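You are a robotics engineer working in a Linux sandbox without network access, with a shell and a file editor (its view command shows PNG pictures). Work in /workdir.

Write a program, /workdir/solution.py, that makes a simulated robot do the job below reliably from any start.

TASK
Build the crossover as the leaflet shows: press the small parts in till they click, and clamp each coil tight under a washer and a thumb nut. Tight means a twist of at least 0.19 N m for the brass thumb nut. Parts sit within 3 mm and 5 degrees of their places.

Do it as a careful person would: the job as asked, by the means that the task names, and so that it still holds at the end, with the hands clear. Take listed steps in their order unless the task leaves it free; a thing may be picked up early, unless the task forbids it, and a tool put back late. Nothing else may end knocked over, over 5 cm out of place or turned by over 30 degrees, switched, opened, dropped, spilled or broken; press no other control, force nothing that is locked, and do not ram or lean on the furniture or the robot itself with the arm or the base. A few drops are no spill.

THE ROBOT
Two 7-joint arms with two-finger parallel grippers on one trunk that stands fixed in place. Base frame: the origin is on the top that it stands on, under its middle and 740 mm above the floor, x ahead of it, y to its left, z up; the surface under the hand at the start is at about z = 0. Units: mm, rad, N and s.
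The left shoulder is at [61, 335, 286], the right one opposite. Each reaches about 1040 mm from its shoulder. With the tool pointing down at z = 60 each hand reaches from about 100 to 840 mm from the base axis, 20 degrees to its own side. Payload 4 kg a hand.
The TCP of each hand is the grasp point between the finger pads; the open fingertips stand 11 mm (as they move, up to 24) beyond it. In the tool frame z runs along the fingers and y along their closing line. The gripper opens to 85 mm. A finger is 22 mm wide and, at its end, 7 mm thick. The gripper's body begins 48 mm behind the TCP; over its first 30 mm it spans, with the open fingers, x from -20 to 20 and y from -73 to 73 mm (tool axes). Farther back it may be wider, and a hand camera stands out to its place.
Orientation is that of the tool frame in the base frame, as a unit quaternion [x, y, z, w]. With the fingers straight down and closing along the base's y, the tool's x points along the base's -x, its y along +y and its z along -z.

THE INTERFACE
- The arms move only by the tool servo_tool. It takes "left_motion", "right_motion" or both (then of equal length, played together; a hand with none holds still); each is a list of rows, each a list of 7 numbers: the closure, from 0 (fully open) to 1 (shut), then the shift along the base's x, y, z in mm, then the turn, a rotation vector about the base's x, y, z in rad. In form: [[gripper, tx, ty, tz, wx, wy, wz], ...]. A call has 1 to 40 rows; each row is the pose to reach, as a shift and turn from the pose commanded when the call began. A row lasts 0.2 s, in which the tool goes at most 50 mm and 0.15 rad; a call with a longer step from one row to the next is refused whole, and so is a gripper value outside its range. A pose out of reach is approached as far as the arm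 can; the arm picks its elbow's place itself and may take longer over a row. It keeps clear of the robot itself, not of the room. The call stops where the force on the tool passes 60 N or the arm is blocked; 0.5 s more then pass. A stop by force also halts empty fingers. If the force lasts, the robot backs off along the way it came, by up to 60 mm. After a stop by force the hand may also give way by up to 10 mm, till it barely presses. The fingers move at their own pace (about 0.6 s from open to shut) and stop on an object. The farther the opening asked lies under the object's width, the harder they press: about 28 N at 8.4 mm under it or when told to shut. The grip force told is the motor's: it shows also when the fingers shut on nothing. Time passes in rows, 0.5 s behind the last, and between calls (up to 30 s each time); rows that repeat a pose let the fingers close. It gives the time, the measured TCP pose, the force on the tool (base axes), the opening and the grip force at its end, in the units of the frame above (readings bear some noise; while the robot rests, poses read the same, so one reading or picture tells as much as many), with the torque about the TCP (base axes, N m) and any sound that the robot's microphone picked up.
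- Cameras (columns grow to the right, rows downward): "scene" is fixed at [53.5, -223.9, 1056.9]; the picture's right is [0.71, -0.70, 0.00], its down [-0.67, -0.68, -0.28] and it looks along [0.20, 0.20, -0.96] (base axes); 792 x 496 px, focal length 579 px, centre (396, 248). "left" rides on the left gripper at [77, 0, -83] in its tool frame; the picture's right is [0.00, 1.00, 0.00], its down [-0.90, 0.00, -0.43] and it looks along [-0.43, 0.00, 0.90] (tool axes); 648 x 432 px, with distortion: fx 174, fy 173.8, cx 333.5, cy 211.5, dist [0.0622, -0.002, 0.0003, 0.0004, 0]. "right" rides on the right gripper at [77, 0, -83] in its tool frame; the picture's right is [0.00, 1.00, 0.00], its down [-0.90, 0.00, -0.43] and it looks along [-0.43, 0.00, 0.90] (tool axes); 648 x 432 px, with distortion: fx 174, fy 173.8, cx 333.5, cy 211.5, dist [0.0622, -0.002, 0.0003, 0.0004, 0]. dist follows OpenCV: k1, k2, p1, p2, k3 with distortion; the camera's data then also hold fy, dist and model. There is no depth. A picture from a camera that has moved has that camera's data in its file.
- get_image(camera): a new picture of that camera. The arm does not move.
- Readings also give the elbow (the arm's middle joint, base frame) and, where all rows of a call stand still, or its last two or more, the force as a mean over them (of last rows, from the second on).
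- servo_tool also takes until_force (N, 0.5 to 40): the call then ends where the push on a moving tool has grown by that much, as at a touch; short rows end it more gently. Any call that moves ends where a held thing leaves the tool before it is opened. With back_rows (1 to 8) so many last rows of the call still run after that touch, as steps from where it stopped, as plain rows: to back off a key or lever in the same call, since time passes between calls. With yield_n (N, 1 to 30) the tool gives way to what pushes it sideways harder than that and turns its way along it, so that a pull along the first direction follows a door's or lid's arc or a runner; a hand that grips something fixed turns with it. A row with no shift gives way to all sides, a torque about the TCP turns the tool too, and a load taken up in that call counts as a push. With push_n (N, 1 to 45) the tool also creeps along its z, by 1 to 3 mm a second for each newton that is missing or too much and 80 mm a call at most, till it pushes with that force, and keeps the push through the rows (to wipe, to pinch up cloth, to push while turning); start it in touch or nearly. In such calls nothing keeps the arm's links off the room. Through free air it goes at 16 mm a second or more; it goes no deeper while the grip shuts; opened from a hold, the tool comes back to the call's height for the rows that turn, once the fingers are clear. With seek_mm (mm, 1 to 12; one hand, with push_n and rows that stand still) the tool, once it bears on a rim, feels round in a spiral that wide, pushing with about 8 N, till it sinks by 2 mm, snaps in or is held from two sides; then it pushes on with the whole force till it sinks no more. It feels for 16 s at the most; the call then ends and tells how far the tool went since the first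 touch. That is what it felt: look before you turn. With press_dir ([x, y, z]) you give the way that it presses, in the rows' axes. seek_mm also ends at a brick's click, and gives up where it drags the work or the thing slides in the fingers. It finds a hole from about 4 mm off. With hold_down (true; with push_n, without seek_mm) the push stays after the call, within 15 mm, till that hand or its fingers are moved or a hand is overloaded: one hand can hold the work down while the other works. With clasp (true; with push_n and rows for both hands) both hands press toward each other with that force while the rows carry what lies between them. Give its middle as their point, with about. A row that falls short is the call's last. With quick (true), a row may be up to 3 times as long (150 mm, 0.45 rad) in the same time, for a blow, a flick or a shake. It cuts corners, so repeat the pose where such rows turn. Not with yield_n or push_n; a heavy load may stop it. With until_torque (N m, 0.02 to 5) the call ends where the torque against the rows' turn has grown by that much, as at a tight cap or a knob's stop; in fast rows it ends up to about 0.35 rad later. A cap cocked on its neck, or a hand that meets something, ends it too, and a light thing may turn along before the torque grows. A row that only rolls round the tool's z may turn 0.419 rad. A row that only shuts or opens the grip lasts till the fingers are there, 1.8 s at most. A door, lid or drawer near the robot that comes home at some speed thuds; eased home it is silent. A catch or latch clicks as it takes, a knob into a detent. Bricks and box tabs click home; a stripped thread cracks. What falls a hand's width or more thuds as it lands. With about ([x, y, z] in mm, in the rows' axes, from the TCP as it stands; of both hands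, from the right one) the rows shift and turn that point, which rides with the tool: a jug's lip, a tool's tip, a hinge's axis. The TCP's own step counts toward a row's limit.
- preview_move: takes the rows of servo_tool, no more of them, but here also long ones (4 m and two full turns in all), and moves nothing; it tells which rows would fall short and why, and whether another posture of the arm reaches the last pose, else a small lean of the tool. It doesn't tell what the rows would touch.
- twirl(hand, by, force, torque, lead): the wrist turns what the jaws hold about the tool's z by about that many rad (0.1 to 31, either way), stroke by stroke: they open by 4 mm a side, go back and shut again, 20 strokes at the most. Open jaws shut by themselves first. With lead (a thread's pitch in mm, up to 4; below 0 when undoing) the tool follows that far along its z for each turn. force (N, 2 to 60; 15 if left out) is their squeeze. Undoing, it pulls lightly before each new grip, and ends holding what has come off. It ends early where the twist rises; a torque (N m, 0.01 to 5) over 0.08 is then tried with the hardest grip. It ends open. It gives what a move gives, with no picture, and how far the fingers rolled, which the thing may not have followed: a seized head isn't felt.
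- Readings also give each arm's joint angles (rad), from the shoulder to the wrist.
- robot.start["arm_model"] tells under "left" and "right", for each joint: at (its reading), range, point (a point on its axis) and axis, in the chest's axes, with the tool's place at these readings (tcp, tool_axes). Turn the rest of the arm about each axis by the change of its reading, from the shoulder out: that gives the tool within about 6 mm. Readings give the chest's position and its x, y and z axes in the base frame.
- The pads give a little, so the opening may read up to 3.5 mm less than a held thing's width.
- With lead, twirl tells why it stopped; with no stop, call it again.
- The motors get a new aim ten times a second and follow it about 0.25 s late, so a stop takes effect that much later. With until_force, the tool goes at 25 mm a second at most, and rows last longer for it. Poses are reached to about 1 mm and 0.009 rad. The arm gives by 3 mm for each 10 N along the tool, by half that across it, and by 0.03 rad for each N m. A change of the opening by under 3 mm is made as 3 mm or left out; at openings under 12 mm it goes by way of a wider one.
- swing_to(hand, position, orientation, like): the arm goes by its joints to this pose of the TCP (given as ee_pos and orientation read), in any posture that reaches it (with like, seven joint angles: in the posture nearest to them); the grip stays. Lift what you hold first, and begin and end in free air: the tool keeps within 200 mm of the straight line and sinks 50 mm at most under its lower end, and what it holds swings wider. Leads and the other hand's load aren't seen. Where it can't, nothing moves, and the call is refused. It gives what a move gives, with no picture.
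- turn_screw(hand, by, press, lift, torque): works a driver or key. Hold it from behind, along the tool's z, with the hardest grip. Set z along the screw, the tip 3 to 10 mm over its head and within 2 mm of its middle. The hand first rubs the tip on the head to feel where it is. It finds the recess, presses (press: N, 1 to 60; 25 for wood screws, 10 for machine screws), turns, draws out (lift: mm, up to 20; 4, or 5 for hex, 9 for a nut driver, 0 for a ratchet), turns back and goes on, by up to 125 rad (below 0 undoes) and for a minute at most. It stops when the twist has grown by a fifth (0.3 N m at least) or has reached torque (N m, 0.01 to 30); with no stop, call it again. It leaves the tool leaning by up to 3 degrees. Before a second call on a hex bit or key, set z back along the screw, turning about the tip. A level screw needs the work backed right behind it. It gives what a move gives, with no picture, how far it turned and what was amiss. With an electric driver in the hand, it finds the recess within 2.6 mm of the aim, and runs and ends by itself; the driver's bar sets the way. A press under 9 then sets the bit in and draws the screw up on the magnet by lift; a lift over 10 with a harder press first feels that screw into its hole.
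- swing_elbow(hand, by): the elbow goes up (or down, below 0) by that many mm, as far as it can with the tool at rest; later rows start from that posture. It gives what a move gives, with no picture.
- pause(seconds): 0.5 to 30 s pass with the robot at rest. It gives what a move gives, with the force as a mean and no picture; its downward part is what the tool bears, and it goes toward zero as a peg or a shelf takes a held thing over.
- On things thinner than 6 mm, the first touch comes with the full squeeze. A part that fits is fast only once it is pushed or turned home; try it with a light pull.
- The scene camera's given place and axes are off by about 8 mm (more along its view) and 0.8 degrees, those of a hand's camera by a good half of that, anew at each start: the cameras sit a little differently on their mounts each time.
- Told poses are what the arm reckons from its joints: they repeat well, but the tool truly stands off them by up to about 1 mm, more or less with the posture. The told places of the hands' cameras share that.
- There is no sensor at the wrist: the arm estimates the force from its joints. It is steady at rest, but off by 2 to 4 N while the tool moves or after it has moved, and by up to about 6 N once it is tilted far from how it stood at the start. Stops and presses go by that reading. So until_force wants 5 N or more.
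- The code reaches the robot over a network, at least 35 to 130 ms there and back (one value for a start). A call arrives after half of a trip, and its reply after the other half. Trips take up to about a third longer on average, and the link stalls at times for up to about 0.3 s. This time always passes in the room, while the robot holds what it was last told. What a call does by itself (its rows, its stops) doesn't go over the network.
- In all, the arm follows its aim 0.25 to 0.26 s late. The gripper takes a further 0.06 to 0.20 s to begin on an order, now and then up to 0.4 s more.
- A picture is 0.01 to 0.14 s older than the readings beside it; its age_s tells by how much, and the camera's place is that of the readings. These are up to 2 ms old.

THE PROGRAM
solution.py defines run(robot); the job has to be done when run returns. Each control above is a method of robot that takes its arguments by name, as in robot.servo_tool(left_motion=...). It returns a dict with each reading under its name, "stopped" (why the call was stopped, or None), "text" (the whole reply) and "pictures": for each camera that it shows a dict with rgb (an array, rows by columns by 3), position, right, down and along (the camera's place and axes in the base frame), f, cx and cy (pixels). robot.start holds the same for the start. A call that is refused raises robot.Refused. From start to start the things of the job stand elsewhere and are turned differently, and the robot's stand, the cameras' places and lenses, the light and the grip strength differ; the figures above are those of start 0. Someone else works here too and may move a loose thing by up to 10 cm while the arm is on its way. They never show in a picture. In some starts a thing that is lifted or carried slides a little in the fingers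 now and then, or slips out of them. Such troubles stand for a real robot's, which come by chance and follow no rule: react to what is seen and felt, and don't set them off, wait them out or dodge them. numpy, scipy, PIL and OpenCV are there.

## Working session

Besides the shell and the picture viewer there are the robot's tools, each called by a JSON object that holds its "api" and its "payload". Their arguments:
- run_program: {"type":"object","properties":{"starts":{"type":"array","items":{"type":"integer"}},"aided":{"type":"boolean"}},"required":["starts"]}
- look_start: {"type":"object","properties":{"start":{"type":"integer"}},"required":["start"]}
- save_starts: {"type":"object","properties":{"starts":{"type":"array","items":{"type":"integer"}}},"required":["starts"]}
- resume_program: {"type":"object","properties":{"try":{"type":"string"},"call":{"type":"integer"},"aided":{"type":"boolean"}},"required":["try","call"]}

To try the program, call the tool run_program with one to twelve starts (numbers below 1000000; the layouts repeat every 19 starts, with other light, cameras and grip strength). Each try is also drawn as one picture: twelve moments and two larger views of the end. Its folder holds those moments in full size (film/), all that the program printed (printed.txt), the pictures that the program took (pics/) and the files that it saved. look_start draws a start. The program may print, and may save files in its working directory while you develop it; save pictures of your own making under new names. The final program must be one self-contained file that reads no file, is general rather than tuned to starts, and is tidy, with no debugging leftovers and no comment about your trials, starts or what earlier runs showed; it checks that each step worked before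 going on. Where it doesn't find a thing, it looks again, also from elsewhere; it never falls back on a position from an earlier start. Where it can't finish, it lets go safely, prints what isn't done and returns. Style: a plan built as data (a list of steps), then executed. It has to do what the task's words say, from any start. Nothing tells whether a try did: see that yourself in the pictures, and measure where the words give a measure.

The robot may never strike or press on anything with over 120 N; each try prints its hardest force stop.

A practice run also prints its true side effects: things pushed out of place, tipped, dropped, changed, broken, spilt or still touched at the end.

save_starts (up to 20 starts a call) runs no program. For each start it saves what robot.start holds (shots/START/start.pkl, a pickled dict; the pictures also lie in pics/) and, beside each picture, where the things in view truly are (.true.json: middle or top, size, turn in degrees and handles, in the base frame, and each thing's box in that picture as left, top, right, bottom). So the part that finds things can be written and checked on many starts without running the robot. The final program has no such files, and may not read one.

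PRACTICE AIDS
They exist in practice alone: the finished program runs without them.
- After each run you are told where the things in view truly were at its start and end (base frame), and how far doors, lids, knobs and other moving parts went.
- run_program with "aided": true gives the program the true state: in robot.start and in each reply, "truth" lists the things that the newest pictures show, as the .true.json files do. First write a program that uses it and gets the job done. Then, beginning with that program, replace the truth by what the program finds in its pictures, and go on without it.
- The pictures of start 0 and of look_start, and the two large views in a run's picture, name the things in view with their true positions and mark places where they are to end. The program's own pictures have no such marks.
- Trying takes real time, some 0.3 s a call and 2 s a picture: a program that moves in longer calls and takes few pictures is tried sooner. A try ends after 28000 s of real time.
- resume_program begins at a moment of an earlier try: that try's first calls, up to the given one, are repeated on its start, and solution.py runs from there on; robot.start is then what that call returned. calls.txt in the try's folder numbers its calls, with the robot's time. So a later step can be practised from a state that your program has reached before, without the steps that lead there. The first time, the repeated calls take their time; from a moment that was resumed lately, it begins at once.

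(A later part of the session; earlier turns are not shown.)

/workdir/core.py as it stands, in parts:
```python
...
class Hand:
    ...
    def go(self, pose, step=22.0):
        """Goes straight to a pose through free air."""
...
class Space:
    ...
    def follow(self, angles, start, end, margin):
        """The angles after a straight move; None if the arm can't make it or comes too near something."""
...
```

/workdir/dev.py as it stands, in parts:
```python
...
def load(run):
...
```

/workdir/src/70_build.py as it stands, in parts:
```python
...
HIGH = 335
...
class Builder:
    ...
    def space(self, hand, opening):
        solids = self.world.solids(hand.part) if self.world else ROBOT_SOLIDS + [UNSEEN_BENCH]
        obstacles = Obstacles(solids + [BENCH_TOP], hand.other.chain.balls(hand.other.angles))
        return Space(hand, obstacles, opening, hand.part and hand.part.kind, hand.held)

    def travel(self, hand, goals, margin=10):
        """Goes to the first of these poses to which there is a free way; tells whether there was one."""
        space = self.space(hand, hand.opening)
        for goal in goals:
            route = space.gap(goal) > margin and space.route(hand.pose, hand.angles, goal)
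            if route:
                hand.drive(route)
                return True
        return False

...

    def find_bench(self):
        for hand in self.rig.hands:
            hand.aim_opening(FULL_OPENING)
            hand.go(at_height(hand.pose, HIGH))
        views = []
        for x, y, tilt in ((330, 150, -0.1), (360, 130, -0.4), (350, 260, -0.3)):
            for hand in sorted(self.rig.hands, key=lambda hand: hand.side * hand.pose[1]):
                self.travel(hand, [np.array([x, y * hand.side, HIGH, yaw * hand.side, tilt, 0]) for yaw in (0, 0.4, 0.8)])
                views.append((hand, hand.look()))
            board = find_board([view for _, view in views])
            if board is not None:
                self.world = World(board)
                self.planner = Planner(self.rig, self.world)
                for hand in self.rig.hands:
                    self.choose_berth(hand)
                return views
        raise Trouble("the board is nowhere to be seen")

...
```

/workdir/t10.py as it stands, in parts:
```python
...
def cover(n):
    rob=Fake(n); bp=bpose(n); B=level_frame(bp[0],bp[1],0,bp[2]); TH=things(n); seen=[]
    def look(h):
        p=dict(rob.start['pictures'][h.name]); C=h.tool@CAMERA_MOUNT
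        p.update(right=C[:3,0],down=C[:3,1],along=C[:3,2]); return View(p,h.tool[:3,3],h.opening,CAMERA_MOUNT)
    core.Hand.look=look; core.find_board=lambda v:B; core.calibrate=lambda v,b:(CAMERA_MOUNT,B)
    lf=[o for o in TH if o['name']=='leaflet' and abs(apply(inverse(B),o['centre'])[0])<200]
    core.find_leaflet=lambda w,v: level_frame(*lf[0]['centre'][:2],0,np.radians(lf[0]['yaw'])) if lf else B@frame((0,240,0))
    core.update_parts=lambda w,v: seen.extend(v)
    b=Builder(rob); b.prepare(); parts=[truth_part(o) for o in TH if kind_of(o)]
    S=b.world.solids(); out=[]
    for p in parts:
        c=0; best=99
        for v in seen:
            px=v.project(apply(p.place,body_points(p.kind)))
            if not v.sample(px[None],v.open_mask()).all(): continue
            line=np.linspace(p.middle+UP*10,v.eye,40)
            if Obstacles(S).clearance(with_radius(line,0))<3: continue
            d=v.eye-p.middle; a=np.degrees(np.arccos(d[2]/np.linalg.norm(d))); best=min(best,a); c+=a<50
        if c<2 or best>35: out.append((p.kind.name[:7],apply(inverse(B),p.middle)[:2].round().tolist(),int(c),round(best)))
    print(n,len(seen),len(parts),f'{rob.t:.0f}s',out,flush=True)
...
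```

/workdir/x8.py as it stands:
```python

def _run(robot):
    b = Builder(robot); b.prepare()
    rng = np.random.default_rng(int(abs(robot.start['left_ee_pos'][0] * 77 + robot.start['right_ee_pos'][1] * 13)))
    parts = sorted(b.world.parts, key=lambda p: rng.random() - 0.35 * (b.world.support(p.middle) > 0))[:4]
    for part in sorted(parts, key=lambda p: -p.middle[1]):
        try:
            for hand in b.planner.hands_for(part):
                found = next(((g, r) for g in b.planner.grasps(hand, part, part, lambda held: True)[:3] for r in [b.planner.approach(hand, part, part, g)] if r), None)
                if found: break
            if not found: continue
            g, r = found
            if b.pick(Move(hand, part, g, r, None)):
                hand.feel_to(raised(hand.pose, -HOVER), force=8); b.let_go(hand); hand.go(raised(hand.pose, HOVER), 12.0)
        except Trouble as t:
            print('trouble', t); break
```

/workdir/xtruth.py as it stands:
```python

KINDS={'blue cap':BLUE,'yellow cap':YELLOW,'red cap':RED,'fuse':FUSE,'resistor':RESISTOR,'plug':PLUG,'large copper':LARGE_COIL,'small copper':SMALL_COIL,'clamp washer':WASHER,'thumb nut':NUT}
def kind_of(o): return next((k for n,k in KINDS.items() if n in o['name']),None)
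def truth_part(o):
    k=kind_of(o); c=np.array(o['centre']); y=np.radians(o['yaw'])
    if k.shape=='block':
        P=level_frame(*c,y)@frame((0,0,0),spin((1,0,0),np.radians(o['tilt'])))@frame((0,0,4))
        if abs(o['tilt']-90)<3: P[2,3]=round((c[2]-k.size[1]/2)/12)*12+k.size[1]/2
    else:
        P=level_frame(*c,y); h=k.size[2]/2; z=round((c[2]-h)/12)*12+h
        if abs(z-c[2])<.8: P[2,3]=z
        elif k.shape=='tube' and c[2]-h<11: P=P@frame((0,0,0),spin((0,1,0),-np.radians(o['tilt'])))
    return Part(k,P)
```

{"api": "run_program", "payload": {"starts": [2,3,5,8,12,15], "aided": true}}

```text
start 2: the program ran to its end; ended at 226 s after 118 calls; force stops 0; side effects: none; picture: runs/022_start2/film.png
truly, at the start (base frame, mm): large copper coil middle [429.0, 313.0, 13.0], turned -39.0 degrees; nylon clamp washer middle [200.0, 248.0, 4.0], turned 100.0 degrees; small copper coil middle [563.0, 438.0, 10.0], turned -21.0 degrees; nylon clamp washer middle [266.0, 404.0, 4.0], turned -149.0 degrees; brass thumb nut middle [319.0, 371.0, 8.0], turned 130.0 degrees; brass thumb nut middle [204.0, 316.0, 8.0], turned 74.0 degrees; red capacitor middle [395.0, -23.0, 13.0], turned 1.0 degrees; yellow capacitor middle [217.0, -163.0, 10.0], turned 170.0 degrees; blue capacitor middle [262.0, 158.0, 8.0], turned 18.0 degrees; cartridge fuse middle [201.0, -42.0, 6.0], turned 19.0 degrees; ceramic resistor middle [574.0, -242.0, 7.0], turned -167.0 degrees; ceramic resistor middle [262.0, -288.0, 7.0], turned 128.0 degrees; terminal plug middle [335.0, -273.0, 8.0], turned -109.0 degrees; terminal plug middle [612.0, -104.0, 8.0], turned 47.0 degrees; leaflet middle [627.0, 155.0, 133.0], turned -91.0 degrees; spine board middle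 [390.0, -336.0, 50.0], turned 0.0 degrees
truly, at the end (base frame, mm): large copper coil middle [429.0, 313.0, 13.0], turned -39.0 degrees; nylon clamp washer middle [199.0, 249.0, 4.0], turned 100.0 degrees; small copper coil middle [563.0, 438.0, 10.0], turned -21.0 degrees; nylon clamp washer middle [266.0, 404.0, 4.0], turned -148.0 degrees; brass thumb nut middle [319.0, 371.0, 8.0], turned 130.0 degrees; brass thumb nut middle [204.0, 316.0, 8.0], turned 74.0 degrees; red capacitor middle [395.0, -23.0, 13.0], turned 1.0 degrees; yellow capacitor middle [217.0, -162.0, 10.0], turned 170.0 degrees; blue capacitor middle [262.0, 157.0, 8.0], turned 18.0 degrees; cartridge fuse middle [201.0, -42.0, 6.0], turned 19.0 degrees; ceramic resistor middle [574.0, -242.0, 7.0], turned -167.0 degrees; ceramic resistor middle [262.0, -288.0, 7.0], turned 128.0 degrees; terminal plug middle [335.0, -273.0, 8.0], turned -109.0 degrees; terminal plug middle [612.0, -104.0, 8.0], turned 47.0 degrees; spine board middle [390.0, -336.0, 50.0], turned 0.0 degrees; end board middle [390.0, -372.0, 50.0], turned 0.0 degrees
   pick left at [266. 404.   4.] yaw/tilt [ 0.93 -0.3 ] w 28 rank 4.7 rest None
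   held off [-0.19  0.14  0.  ] yaw -148.0 tilt 0 w 27.6
   pick left at [200. 248.   4.] yaw/tilt [1.35 0.6 ] w 28 rank 4.4 rest None
   held off [-0.08  0.02 -0.  ] yaw 100.0 tilt 0 w 27.6
   pick left at [262. 158.   8.] yaw/tilt [-4.4  0. ] w 30 rank 4.9 rest None
   held off [-0.37 -0.12 -0.  ] yaw 18.0 tilt 1 w 30.0
   pick right at [ 217. -163.   10.] yaw/tilt [ 1.4 -0.3] w 38 rank 4.6 rest None
   held off [ 0.24 -0.04 -0.  ] yaw 170.0 tilt 0 w 38.0
real 243 s; sounds []

start 3: the program ran to its end; ended at 213 s after 112 calls; force stops 0; side effects: none; picture: runs/022_start3/film.png
truly, at the start (base frame, mm): large copper coil middle [499.0, 393.0, 13.0], turned -94.0 degrees; nylon clamp washer middle [461.0, 17.0, 4.0], turned 84.0 degrees; small copper coil middle [321.0, 242.0, 10.0], turned -39.0 degrees; nylon clamp washer middle [317.0, 403.0, 4.0], turned -49.0 degrees; brass thumb nut middle [149.0, 258.0, 8.0], turned 72.0 degrees; brass thumb nut middle [403.0, 336.0, 8.0], turned -141.0 degrees; red capacitor middle [431.0, -85.0, 13.0], turned -177.0 degrees; yellow capacitor middle [217.0, 79.0, 10.0], turned 40.0 degrees; blue capacitor middle [287.0, -176.0, 20.0], turned 117.0 degrees; cartridge fuse middle [458.0, 181.0, 6.0], turned 124.0 degrees; ceramic resistor middle [391.0, -306.0, 7.0], turned -10.0 degrees; ceramic resistor middle [164.0, -35.0, 7.0], turned -21.0 degrees; terminal plug middle [128.0, -250.0, 8.0], turned -109.0 degrees; terminal plug middle [566.0, -181.0, 8.0], turned 120.0 degrees; leaflet middle [589.0, 70.0, 133.0], turned -90.0 degrees; crossover board middle [340.0, 70.0, 27.0], turned -90.0 degrees
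truly, at the end (base frame, mm): large copper coil middle [499.0, 393.0, 13.0], turned -94.0 degrees; nylon clamp washer middle [461.0, 17.0, 4.0], turned 84.0 degrees; small copper coil middle [321.0, 242.0, 10.0], turned -39.0 degrees; nylon clamp washer middle [317.0, 403.0, 4.0], turned -49.0 degrees; brass thumb nut middle [149.0, 258.0, 8.0], turned 72.0 degrees; brass thumb nut middle [403.0, 336.0, 8.0], turned -141.0 degrees; red capacitor middle [431.0, -85.0, 13.0], turned -177.0 degrees; yellow capacitor middle [217.0, 79.0, 10.0], turned 40.0 degrees; blue capacitor middle [288.0, -175.0, 20.0], turned 117.0 degrees; cartridge fuse middle [458.0, 181.0, 6.0], turned 124.0 degrees; ceramic resistor middle [164.0, -35.0, 7.0], turned -21.0 degrees; terminal plug middle [128.0, -250.0, 8.0], turned -109.0 degrees; terminal plug middle [566.0, -181.0, 8.0], turned 120.0 degrees; deflector board middle [290.0, -494.0, 50.0], turned 0.0 degrees; long divider middle [340.0, -458.0, 50.0], turned 0.0 degrees; scrap tray middle [422.0, 695.0, 14.0], turned -90.0 degrees
   pick left at [317. 403.   4.] yaw/tilt [-2.43  0.  ] w 28 rank 5.0 rest None
   held off [-0.17  0.2   0.  ] yaw -49.0 tilt 0 w 28.0
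   pick right at [431. -85.  13.] yaw/tilt [-4.66  0.  ] w 46 rank 4.9 rest None
   held off [ 0.23  0.01 -0.  ] yaw -177.0 tilt 135 w 46.0
   pick right at [ 287. -176.   20.] yaw/tilt [-4.24  0.  ] w 16 rank 5.0 rest None
   held off [ 0.31  0.16 -0.  ] yaw 117.0 tilt 1 w 16.0
   pick right at [ 124. -249.    8.] yaw/tilt [-3.47  0.75] w 27 rank 4.2 rest None
   held off [0.05 0.15 0.5 ] yaw -109.0 tilt 90 w 26.8
real 239 s; sounds []

start 5: the program ran to its end; ended at 206 s after 113 calls; force stops 0; side effects: none; picture: runs/022_start5/film.png
truly, at the start (base frame, mm): large copper coil middle [239.0, 112.0, 13.0], turned -73.0 degrees; nylon clamp washer middle [232.0, 201.0, 4.0], turned 65.0 degrees; small copper coil middle [151.0, 332.0, 10.0], turned -115.0 degrees; nylon clamp washer middle [605.0, 296.0, 4.0], turned 127.0 degrees; brass thumb nut middle [259.0, 292.0, 8.0], turned 76.0 degrees; brass thumb nut middle [233.0, 346.0, 8.0], turned -163.0 degrees; red capacitor middle [258.0, 3.0, 13.0], turned -120.0 degrees; yellow capacitor middle [445.0, -274.0, 22.0], turned 83.0 degrees; blue capacitor middle [537.0, -302.0, 8.0], turned -156.0 degrees; cartridge fuse middle [355.0, -318.0, 18.0], turned -2.0 degrees; ceramic resistor middle [221.0, -254.0, 7.0], turned 110.0 degrees; terminal plug middle [303.0, -373.0, 8.0], turned -42.0 degrees; terminal plug middle [246.0, -121.0, 8.0], turned -89.0 degrees; leaflet middle [617.0, 40.0, 133.0], turned -89.0 degrees; spine board middle [390.0, -436.0, 50.0], turned 0.0 degrees; end board middle [390.0, -472.0, 50.0], turned 0.0 degrees
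truly, at the end (base frame, mm): large copper coil middle [239.0, 112.0, 13.0], turned -73.0 degrees; nylon clamp washer middle [232.0, 201.0, 4.0], turned 65.0 degrees; small copper coil middle [151.0, 332.0, 10.0], turned -115.0 degrees; brass thumb nut middle [259.0, 292.0, 8.0], turned 76.0 degrees; brass thumb nut middle [233.0, 346.0, 8.0], turned -163.0 degrees; red capacitor middle [258.0, 3.0, 13.0], turned -120.0 degrees; yellow capacitor middle [444.0, -273.0, 22.0], turned 83.0 degrees; blue capacitor middle [537.0, -302.0, 8.0], turned -156.0 degrees; cartridge fuse middle [355.0, -319.0, 18.0], turned -2.0 degrees; ceramic resistor middle [146.0, -219.0, 7.0], turned 135.0 degrees; ceramic resistor middle [221.0, -254.0, 7.0], turned 110.0 degrees; terminal plug middle [303.0, -373.0, 8.0], turned -42.0 degrees; terminal plug middle [246.0, -121.0, 8.0], turned -89.0 degrees; spine board middle [390.0, -436.0, 50.0], turned 0.0 degrees; end board middle [390.0, -472.0, 50.0], turned 0.0 degrees; long divider middle [390.0, -508.0, 50.0], turned 0.0 degrees
   pick left at [239. 112.  13.] yaw/tilt [-2.84  0.  ] w 54 rank 5.0 rest None
   held off [ 0.1  -0.33 -0.  ] yaw -73.0 tilt 0 w 54.0
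   pick right at [ 150. -216.    6.] yaw/tilt [-2.36  0.6 ] w 48 rank 4.2 rest None
   held off [ 0.2 -0.2  0.5] yaw 135.0 tilt 90 w 48.0
   pick right at [ 445. -274.   22.] yaw/tilt [-1.69  0.  ] w 20 rank 4.9 rest None
   held off [ 0.19 -0.02 -0.  ] yaw 83.0 tilt 1 w 20.1
   pick right at [ 355. -318.   18.] yaw/tilt [-1.61  0.  ] w 38 rank 3.0 rest None
   held off [ 0.13 -0.   -0.  ] yaw -2.0 tilt 0 w 38.1
real 237 s; sounds []

start 8: the program ran to its end; ended at 216 s after 113 calls; force stops 0; side effects: none; picture: runs/022_start8/film.png
truly, at the start (base frame, mm): large copper coil middle [94.0, 65.0, 13.0], turned -165.0 degrees; nylon clamp washer middle [223.0, 174.0, 4.0], turned -174.0 degrees; small copper coil middle [249.0, 340.0, 10.0], turned -86.0 degrees; nylon clamp washer middle [195.0, 39.0, 4.0], turned 41.0 degrees; brass thumb nut middle [319.0, 405.0, 8.0], turned 159.0 degrees; brass thumb nut middle [166.0, 196.0, 8.0], turned -149.0 degrees; red capacitor middle [408.0, -388.0, 13.0], turned -2.0 degrees; yellow capacitor middle [209.0, -354.0, 10.0], turned 88.0 degrees; blue capacitor middle [496.0, -309.0, 8.0], turned -114.0 degrees; cartridge fuse middle [233.0, 17.0, 6.0], turned 51.0 degrees; ceramic resistor middle [179.0, -148.0, 7.0], turned -99.0 degrees; ceramic resistor middle [477.0, -169.0, 7.0], turned 149.0 degrees; terminal plug middle [117.0, -4.0, 8.0], turned -143.0 degrees; terminal plug middle [255.0, -363.0, 8.0], turned -105.0 degrees; leaflet middle [568.0, 95.0, 133.0], turned -99.0 degrees; crossover board middle [340.0, 20.0, 27.0], turned -90.0 degrees
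truly, at the end (base frame, mm): large copper coil middle [94.0, 65.0, 13.0], turned -165.0 degrees; nylon clamp washer middle [223.0, 174.0, 4.0], turned -174.0 degrees; small copper coil middle [249.0, 340.0, 10.0], turned -86.0 degrees; nylon clamp washer middle [195.0, 39.0, 4.0], turned 41.0 degrees; brass thumb nut middle [320.0, 405.0, 8.0], turned 159.0 degrees; brass thumb nut middle [166.0, 196.0, 8.0], turned -149.0 degrees; red capacitor middle [408.0, -390.0, 13.0], turned -2.0 degrees; yellow capacitor middle [209.0, -354.0, 10.0], turned 88.0 degrees; cartridge fuse middle [233.0, 17.0, 6.0], turned 51.0 degrees; ceramic resistor middle [179.0, -148.0, 7.0], turned -99.0 degrees; ceramic resistor middle [477.0, -169.0, 7.0], turned 149.0 degrees; terminal plug middle [117.0, -4.0, 8.0], turned -143.0 degrees; terminal plug middle [255.0, -363.0, 8.0], turned -105.0 degrees; spine board middle [340.0, -436.0, 50.0], turned 0.0 degrees; end board middle [340.0, -472.0, 50.0], turned 0.0 degrees; long divider middle [340.0, -508.0, 50.0], turned 0.0 degrees
   pick left at [319. 405.   8.] yaw/tilt [-2.33  0.  ] w 26 rank 5.0 rest None
   held off [-0.17  0.16  0.5 ] yaw 159.0 tilt 0 w 25.5
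   pick left at [166. 196.   8.] yaw/tilt [-3.78  0.3 ] w 26 rank 4.6 rest None
   held off [-0.24  0.68  0.5 ] yaw -149.0 tilt 1 w 25.5
   pick right at [ 175. -147.    6.] yaw/tilt [-3.3  0.3] w 48 rank 4.6 rest None
   held off [0.04 0.27 0.5 ] yaw -99.0 tilt 90 w 48.0
   pick right at [ 408. -388.   13.] yaw/tilt [1.54 0.  ] w 46 rank 4.9 rest None
real 220 s; sounds []

start 12: the program crashed; ended at 7 s after 5 calls; force stops 0; side effects: none; picture: runs/022_start12/film.png
truly, at the start (base frame, mm): large copper coil middle [205.0, 391.0, 13.0], turned -135.0 degrees; nylon clamp washer middle [78.0, -71.0, 4.0], turned -109.0 degrees; nylon clamp washer middle [174.0, 315.0, 4.0], turned 45.0 degrees; brass thumb nut middle [204.0, 190.0, 8.0], turned -25.0 degrees; brass thumb nut middle [112.0, 150.0, 8.0], turned -135.0 degrees; red capacitor middle [613.0, -98.0, 13.0], turned -114.0 degrees; yellow capacitor middle [549.0, -232.0, 10.0], turned 37.0 degrees; blue capacitor middle [330.0, -295.0, 8.0], turned 174.0 degrees; cartridge fuse middle [626.0, -182.0, 6.0], turned 86.0 degrees; ceramic resistor middle [525.0, -306.0, 7.0], turned 129.0 degrees; ceramic resistor middle [463.0, -37.0, 7.0], turned -168.0 degrees; terminal plug middle [156.0, -197.0, 8.0], turned -172.0 degrees; terminal plug middle [316.0, -361.0, 8.0], turned -122.0 degrees; leaflet middle [444.0, 181.0, 133.0], turned -45.0 degrees; spine board middle [584.0, -315.0, 50.0], turned 45.0 degrees; end board middle [610.0, -341.0, 50.0], turned 45.0 degrees
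truly, at the end (base frame, mm): large copper coil middle [205.0, 391.0, 13.0], turned -135.0 degrees; nylon clamp washer middle [78.0, -71.0, 4.0], turned -109.0 degrees; nylon clamp washer middle [174.0, 315.0, 4.0], turned 45.0 degrees; brass thumb nut middle [204.0, 190.0, 8.0], turned -25.0 degrees; brass thumb nut middle [112.0, 150.0, 8.0], turned -135.0 degrees; red capacitor middle [613.0, -98.0, 13.0], turned -114.0 degrees; yellow capacitor middle [549.0, -232.0, 10.0], turned 37.0 degrees; blue capacitor middle [330.0, -295.0, 8.0], turned 174.0 degrees; cartridge fuse middle [626.0, -182.0, 6.0], turned 86.0 degrees; ceramic resistor middle [525.0, -306.0, 7.0], turned 129.0 degrees; ceramic resistor middle [463.0, -37.0, 7.0], turned -168.0 degrees; terminal plug middle [156.0, -197.0, 8.0], turned -172.0 degrees; terminal plug middle [316.0, -361.0, 8.0], turned -122.0 degrees; leaflet middle [444.0, 181.0, 133.0], turned -45.0 degrees; crossover board middle [262.0, 7.0, 27.0], turned -45.0 degrees; spine board middle [584.0, -315.0, 50.0], turned 45.0 degrees
real 6 s; sounds []
Traceback (most recent call last):
  File "solution.py", line 1442, in run
    _run(robot)
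    ~~~~^^^^^^^
  File "solution.py", line 1508, in _run
    b = Builder(robot); b.prepare()
                        ~~~~~~~~~^^
  File "solution.py", line 1143, in prepare
    views = self.find_bench()
  File "solution.py", line 1112, in find_bench
    self.travel(hand, [np.array([x, y * hand.side, HIGH, yaw * hand.side, tilt, 0]) for yaw in (0, 0.4, 0.8)])
    ~~~~~~~~~~~^^^^^^^^^^^^^^^^^^^^^^^^^^^^^^^^^^^^^^^^^^^^^^^^^^^^^^^^^^^^^^^^^^^^^^^^^^^^^^^^^^^^^^^^^^^^^^^
  File "solution.py", line 1071, in travel
    hand.drive(route)
    ~~~~~~~~~~^^^^^^^
  File "solution.py", line 666, in drive
    self.swing(angles)
    ~~~~~~~~~~^^^^^^^^
  File "solution.py", line 657, in swing
    self.check(reply)
    ~~~~~~~~~~^^^^^^^
  File "solution.py", line 628, in check
    raise Trouble(f"the {self.name} hand stopped: {reply['stopped']}")
<run_path>.Trouble: the left hand stopped: stopped (left hand): the arm was blocked (forearm on something outside); the commanded pose is now the measured one

start 15: the program ran to its end; ended at 212 s after 117 calls; force stops 0; side effects: none; picture: runs/022_start15/film.png
truly, at the start (base frame, mm): large copper coil middle [360.0, 285.0, 13.0], turned 71.0 degrees; nylon clamp washer middle [211.0, 252.0, 4.0], turned 127.0 degrees; small copper coil middle [333.0, 454.0, 10.0], turned 3.0 degrees; nylon clamp washer middle [274.0, 115.0, 4.0], turned -8.0 degrees; brass thumb nut middle [495.0, 349.0, 8.0], turned 65.0 degrees; brass thumb nut middle [284.0, 250.0, 8.0], turned -54.0 degrees; red capacitor middle [285.0, -298.0, 20.0], turned 91.0 degrees; yellow capacitor middle [229.0, -234.0, 10.0], turned -17.0 degrees; blue capacitor middle [519.0, -193.0, 8.0], turned 107.0 degrees; cartridge fuse middle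 [463.0, -267.0, 18.0], turned 10.0 degrees; ceramic resistor middle [482.0, -104.0, 7.0], turned 171.0 degrees; ceramic resistor middle [225.0, -9.0, 7.0], turned -169.0 degrees; terminal plug middle [593.0, -287.0, 8.0], turned 118.0 degrees; terminal plug middle [143.0, -127.0, 8.0], turned -158.0 degrees; leaflet middle [639.0, 86.0, 133.0], turned -89.0 degrees; spine board middle [390.0, -386.0, 50.0], turned 0.0 degrees
truly, at the end (base frame, mm): large copper coil middle [360.0, 285.0, 13.0], turned 71.0 degrees; nylon clamp washer middle [211.0, 252.0, 4.0], turned 127.0 degrees; small copper coil middle [333.0, 454.0, 10.0], turned 3.0 degrees; nylon clamp washer middle [274.0, 115.0, 4.0], turned -8.0 degrees; brass thumb nut middle [495.0, 349.0, 8.0], turned 65.0 degrees; brass thumb nut middle [284.0, 251.0, 8.0], turned -53.0 degrees; red capacitor middle [285.0, -298.0, 20.0], turned 91.0 degrees; yellow capacitor middle [229.0, -234.0, 10.0], turned -17.0 degrees; blue capacitor middle [519.0, -193.0, 8.0], turned 107.0 degrees; cartridge fuse middle [463.0, -268.0, 18.0], turned 10.0 degrees; ceramic resistor middle [482.0, -104.0, 7.0], turned 171.0 degrees; ceramic resistor middle [225.0, -9.0, 7.0], turned -169.0 degrees; terminal plug middle [593.0, -287.0, 8.0], turned 118.0 degrees; terminal plug middle [143.0, -127.0, 8.0], turned -158.0 degrees; spine board middle [390.0, -386.0, 50.0], turned 0.0 degrees; end board middle [390.0, -422.0, 50.0], turned 0.0 degrees
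   pick left at [211. 252.   4.] yaw/tilt [-3.67  0.3 ] w 28 rank 4.5 rest None
   held off [-0.17 -0.29  0.  ] yaw 127.0 tilt 0 w 27.5
   pick left at [284. 250.   8.] yaw/tilt [-3.69  0.3 ] w 26 rank 4.7 rest None
   held off [-0.05 -0.08  0.5 ] yaw -54.0 tilt 0 w 25.7
   pick right at [ 463. -267.   18.] yaw/tilt [-4.54  0.  ] w 38 rank 2.9 rest None
   held off [-0.16 -0.03  0.  ] yaw 10.0 tilt 0 w 38.1
   pick right at [ 597. -285.    8.] yaw/tilt [0.49 0.  ] w 27 rank 4.9 rest None
   held off [-0.09  0.17  0.5 ] yaw 118.0 tilt 90 w 26.7
real 223 s; sounds []
```

```bash
cd /workdir && cat runs/022_start12/trace.txt && cat runs/022_start12/calls.txt | cut -c1-400 && ls runs/022_start12/film; python3 - <<'E'
import pickle,numpy as np
np.set_printoptions(suppress=True,precision=2,linewidth=200)
for n in range(19):
    s=pickle.load(open(f'shots/{n}/start.pkl','rb'))
    print(n,np.array(s['left_ee_pos']),np.array(s['left_joint angles']),np.array(s['left_elbow']),np.array(s['right_ee_pos']),np.array(s['chest position']))
E
```

```text
1 1.3 [0.9] l go<find_bench<prepare (1, array([ 0. ,  0. ,  0. , 20.9,  0. ,  0. ,  0. ]))  -> [386.5 248.  335.3  -0.   -0.    0. ] w 85.1 F [1.0, 0.0, 0.8] Tz -0.09   
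2 2.2 [0.5] r go<find_bench<prepare (1, array([0. , 0. , 0. , 2.3, 0. , 0. , 0. ]))  -> [ 434.4 -151.4  334.8    0.     0.    -0. ] w 85.1 F [0.0, -1.0, -1.0] Tz -0.08   
3 4.8 [2.0] r swing<drive<travel<find_bench<prepare None  -> [ 330.1 -149.7  335.1    0.    -0.1   -0. ] w 85.1 F [0.0, -0.7, 1.7] Tz -0.14   
5 7.0 [1.4] l swing<drive<travel<find_bench<prepare None  -> [407.1  273.   320.2    0.2   -0.07   0.03] w 85.1 F [2.3, -0.2, -0.1] Tz 0.01 stopped (left hand): the arm was blocked (forearm on something outside); the commanded pose is now the measured one  {'the left forearm leant on something, up to 62 N': '', 'hardest press of base, trunk or arm so far': '54 N', 'stops so far': 1, 'stopped (left hand)': 'the arm was blocked (forearm on something outside); the commanded pose is now the measured one'}
1 1.3 s servo_tool
2 2.2 s servo_tool
3 4.8 s swing_to
4 4.9 s get_image
5 7.0 s swing_to
00_0s.png
01_0s.png
02_0s.png
03_7s.png
04_7s.png
05_7s.png
06_7s.png
07_7s.png
08_7s.png
09_7s.png
10_7s.png
11_7s.png
0 [451.2  92.4 272. ] [ 0.21  0.43 -0.49  1.48  0.21  1.28  2.41] [231.  299.2 669.1] [ 465.9 -279.8  320.9] [ -0.    0.3 285.6]
1 [429.2 164.6 336.3] [-0.06  0.29 -0.65  1.49  0.17  1.43  2.55] [175.  344.  690.1] [ 497.3 -219.4  270.2] [  0.1   0.1 285.7]
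2 [504.6 339.5 257.6] [ 0.74  0.59  1.24  1.59 -0.56  1.37 -2.57] [243.1 177.  633. ] [451.5 -87.5 270.1] [ -0.   -0.  285.9]
3 [545.7 485.3 261.7] [ 0.15  0.59  0.81  1.34 -0.42  1.38 -2.49] [297.1 302.  633. ] [452.2 -84.1 268.1] [ -0.2   0.  285.8]
4 [434.7 149.5 318.2] [-0.07  0.34 -0.73  1.5   0.23  1.39  2.47] [195.9 347.  684. ] [ 486.  -243.2  318.8] [  0.1  -0.2 285.7]
5 [439.2 135.9 260. ] [ 0.06  0.38 -0.58  1.61  0.22  1.22  2.46] [213.8 326.9 676.9] [ 498.6 -346.5  277.2] [  0.   -0.1 285.7]
6 [450.9  91.7 311.2] [ 0.29  0.39 -0.38  1.39  0.15  1.39  2.47] [212.9 290.  676.1] [ 458.2 -292.4  247.5] [ -0.2  -0.1 285.8]
7 [580.5  76.6 250.6] [ 0.25  0.74 -0.46  1.02  0.31  1.44  2.5 ] [334.  268.  598.9] [ 441.3 -317.4  268.3] [ -0.3   0.1 285.9]
8 [440.7 131.3 278.5] [ 0.08  0.37 -0.57  1.56  0.21  1.27  2.47] [209.9 323.9 678.7] [ 363.4 -281.5  345.1] [ -0.1  -0.  285.6]
9 [474.4 265.  313.5] [-0.52  0.44 -1.02  1.49  0.38  1.42  2.62] [207.1 424.2 669. ] [ 423.  -180.4  309.7] [  0.2  -0.1 285.7]
10 [471.6 270.3 339.1] [-0.58  0.45 -1.13  1.44  0.41  1.5   2.61] [203.9 435.  667.1] [ 442.2 -127.1  252.6] [  0.   -0.1 285.8]
11 [434.3 152.2 312.8] [-0.02  0.32 -0.64  1.52  0.19  1.36  2.51] [189.1 340.2 686. ] [ 469.5 -273.6  300. ] [ -0.    0.1 286. ]
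12 [386.5 247.5 314.1] [-0.84  0.38 -1.46  1.73  0.38  1.39  2.46] [151.9 447.8 679. ] [ 434.4 -151.5  332.7] [ -0.    0.2 285.7]
13 [437.7 137.6 334.1] [ 0.1   0.32 -0.52  1.44  0.15  1.43  2.53] [188.  322.9 686.9] [ 427.  -171.3  292.1] [ -0.   -0.1 285.8]
14 [420.1 187.1 292.1] [-0.08  0.26 -0.58  1.65  0.15  1.27  2.61] [164.2 345.  693.1] [ 501.6 -210.1  239.9] [ -0.1  -0.1 285.8]
15 [580.7  90.6 271.3] [ 0.17  0.73 -0.59  1.    0.39  1.5   2.48] [336.3 288.9 600. ] [ 470.7 -271.8  309.6] [  0.1   0.  285.8]
16 [442.6 126.  304.5] [ 0.12  0.36 -0.53  1.48  0.18  1.35  2.48] [203. 319. 681.] [ 538.5 -379.5  265.4] [ -0.2  -0.1 285.8]
17 [428.6 168.1 336.3] [-0.26  0.35 -0.94  1.49  0.28  1.45  2.45] [192.9 373.  683. ] [ 463.8 -283.4  247.2] [  0.    0.1 285.7]
18 [424.8 175.6 261.7] [-0.15  0.34 -0.73  1.69  0.24  1.2   2.5 ] [194.  357.1 684.1] [ 435.9 -144.9  249. ] [  0.    0.1 285.6]
```

View /workdir/runs/022_start12/film.png

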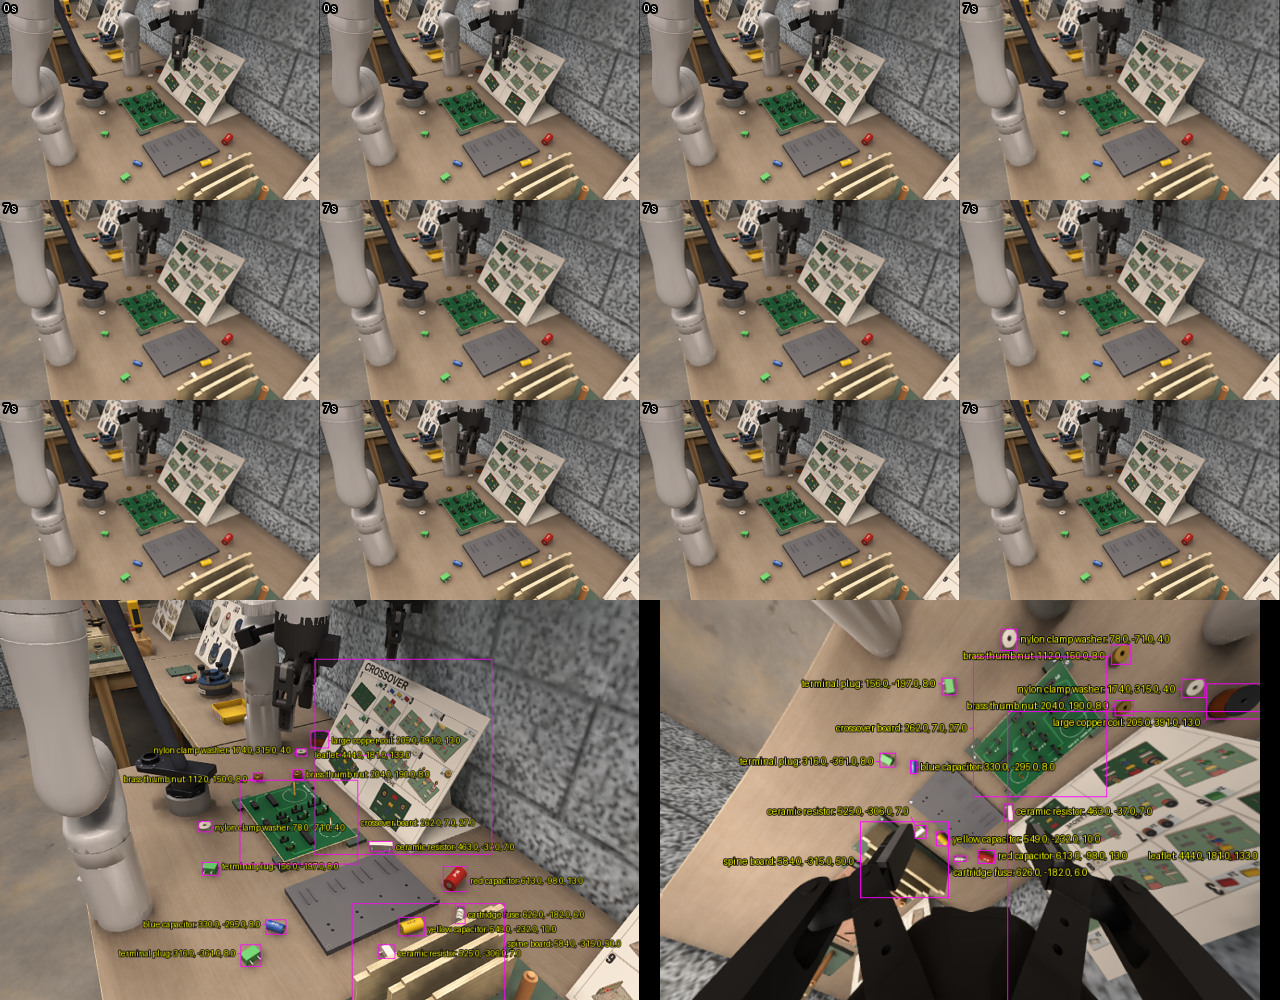

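```bash
cd /workdir && python3 - <<'E'
s=open('src/70_build.py').read()
old="""                self.travel(hand, [np.array([x, y * hand.side, HIGH, yaw * hand.side, tilt, 0]) for yaw in (0, 0.4, 0.8)])
"""
new="""                space = self.space(hand, hand.opening)
                for yaw in (0, 0.4, -0.4, 0.8, -0.8):
                    pose = np.array([x, y * hand.side, HIGH, yaw * hand.side, tilt, 0])
                    if space.follow(hand.angles, hand.pose, pose, 10) is not None:
                        hand.go(pose)
                        break
"""
assert old in s
s=s.replace(old,new).replace('''    def find_bench(self):
''','''    def find_bench(self):
        """Looks for the board from high up; till the room is known, the hands only go straight inward."""
''')
open('src/70_build.py','w').write(s)
E
./build.sh && sed -i 's/core.update_parts=lambda w,v: seen.extend(v)/core.update_parts=lambda w,v: seen.extend(v); core.find_board=lambda v:(print([tool_pose(x.tool).round(1).tolist() for x in v]),B)[1]/' t10.py && (python3 t10.py 0 1 2 3 4 5 6 7 8 9 > v/c1.txt & python3 t10.py 10 11 12 13 14 15 16 17 18 > v/c2.txt; wait; cat v/c1.txt v/c2.txt | cut -c1-150) && ./build.sh xtruth.py xlog.py xaid.py x8.py
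```

```text
[[330.0, 150.0, 335.0, 0.0, -0.1, 0.0], [330.0, -150.0, 335.0, 0.0, -0.1, -0.0]]
0 10 14 103s [('yellow ', [380.0, -125.0], 1, 32), ('blue ca', [326.0, 153.0], 1, 9)]
[[330.0, 150.0, 335.0, 0.0, -0.1, 0.0], [330.0, -150.0, 335.0, 0.0, -0.1, 0.0]]
1 10 14 101s []
[[330.0, -150.0, 335.0, -0.0, -0.1, 0.0], [330.0, 150.0, 335.0, -0.4, -0.1, 0.0]]
2 10 14 135s [('resisto', [358.0, 183.0], 1, 16)]
[[330.0, -150.0, 335.0, 0.0, -0.1, 0.0], [330.0, 150.0, 335.0, -0.8, -0.1, 0.0]]
3 9 14 125s [('large c', [-323.0, 159.0], 1, 8)]
[[330.0, 150.0, 335.0, 0.0, -0.1, 0.0], [330.0, -150.0, 335.0, 0.0, -0.1, 0.0]]
4 10 14 102s [('red cap', [346.0, 153.0], 1, 14), ('blue ca', [302.0, 183.0], 1, 4), ('termina', [412.0, 174.0], 1, 27)]
[[330.0, 150.0, 335.0, 0.0, -0.1, 0.0], [330.0, -150.0, 335.0, 0.8, -0.1, 0.0]]
5 10 13 110s [('termina', [396.0, -90.0], 1, 30)]
[[330.0, 150.0, 335.0, 0.0, -0.1, 0.0], [330.0, -150.0, 335.0, 0.0, -0.1, 0.0]]
6 10 14 104s [('red cap', [390.0, 80.0], 1, 30)]
[[330.0, 150.0, 335.0, -0.0, -0.1, 0.0], [330.0, -150.0, 335.0, 0.0, -0.1, 0.0]]
7 10 14 106s [('red cap', [375.0, 40.0], 1, 33), ('termina', [395.0, 187.0], 1, 24)]
[[330.0, 150.0, 335.0, 0.0, -0.1, 0.0], [330.0, -150.0, 335.0, -0.0, -0.1, 0.0]]
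8 9 14 130s [('large c', [-45.0, -246.0], 1, 5), ('red cap', [408.0, 68.0], 1, 33), ('termina', [382.0, -89.0], 1, 28)]
[[330.0, -150.0, 335.0, 0.0, -0.1, -0.0], [330.0, 150.0, 335.0, 0.0, -0.1, 0.0]]
9 9 14 109s [('thumb n', [-349.0, 131.0], 1, 16)]
[[330.0, -150.0, 335.0, 0.0, -0.1, 0.0], [330.0, 150.0, 335.0, 0.0, -0.1, 0.0]]
10 9 14 110s []
[[330.0, 150.0, 335.0, -0.0, -0.1, -0.0], [330.0, -150.0, 335.0, 0.0, -0.1, -0.0]]
11 9 13 110s [('small c', [-389.0, 89.0], 1, 28)]
[[330.0, -150.0, 335.0, -0.0, -0.1, 0.0], [330.0, 150.0, 335.0, -0.0, -0.1, 0.0]]
12 9 13 142s []
[[330.0, 150.0, 335.0, -0.0, -0.1, 0.0], [330.0, -150.0, 335.0, 0.0, -0.1, 0.0]]
13 9 14 123s [('yellow ', [402.0, 100.0], 1, 29)]
[[330.0, 150.0, 335.0, -0.0, -0.1, 0.0], [330.0, -150.0, 335.0, 0.0, -0.1, 0.0]]
14 10 14 121s [('washer', [-338.0, -180.0], 1, 18), ('termina', [312.0, 266.0], 1, 22)]
[[330.0, 150.0, 335.0, -0.0, -0.1, 0.0], [330.0, -150.0, 335.0, 0.0, -0.1, 0.0]]
15 10 14 125s [('termina', [355.0, 207.0], 1, 17)]
[[330.0, 150.0, 335.0, -0.0, -0.1, 0.0], [330.0, -150.0, 335.0, 0.8, -0.1, 0.0]]
16 9 14 111s [('thumb n', [-295.0, -214.0], 1, 9), ('yellow ', [384.0, 13.0], 1, 24)]
[[330.0, 150.0, 335.0, 0.0, -0.1, -0.0], [330.0, -150.0, 335.0, -0.0, -0.1, 0.0]]
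17 9 14 109s [('red cap', [351.0, -140.0], 1, 25)]
[[330.0, -150.0, 335.0, -0.0, -0.1, 0.0], [330.0, 150.0, 335.0, 0.0, -0.1, 0.0]]
18 10 13 105s [('blue ca', [346.0, 173.0], 1, 13), ('termina', [398.0, 179.0], 1, 24)]
```

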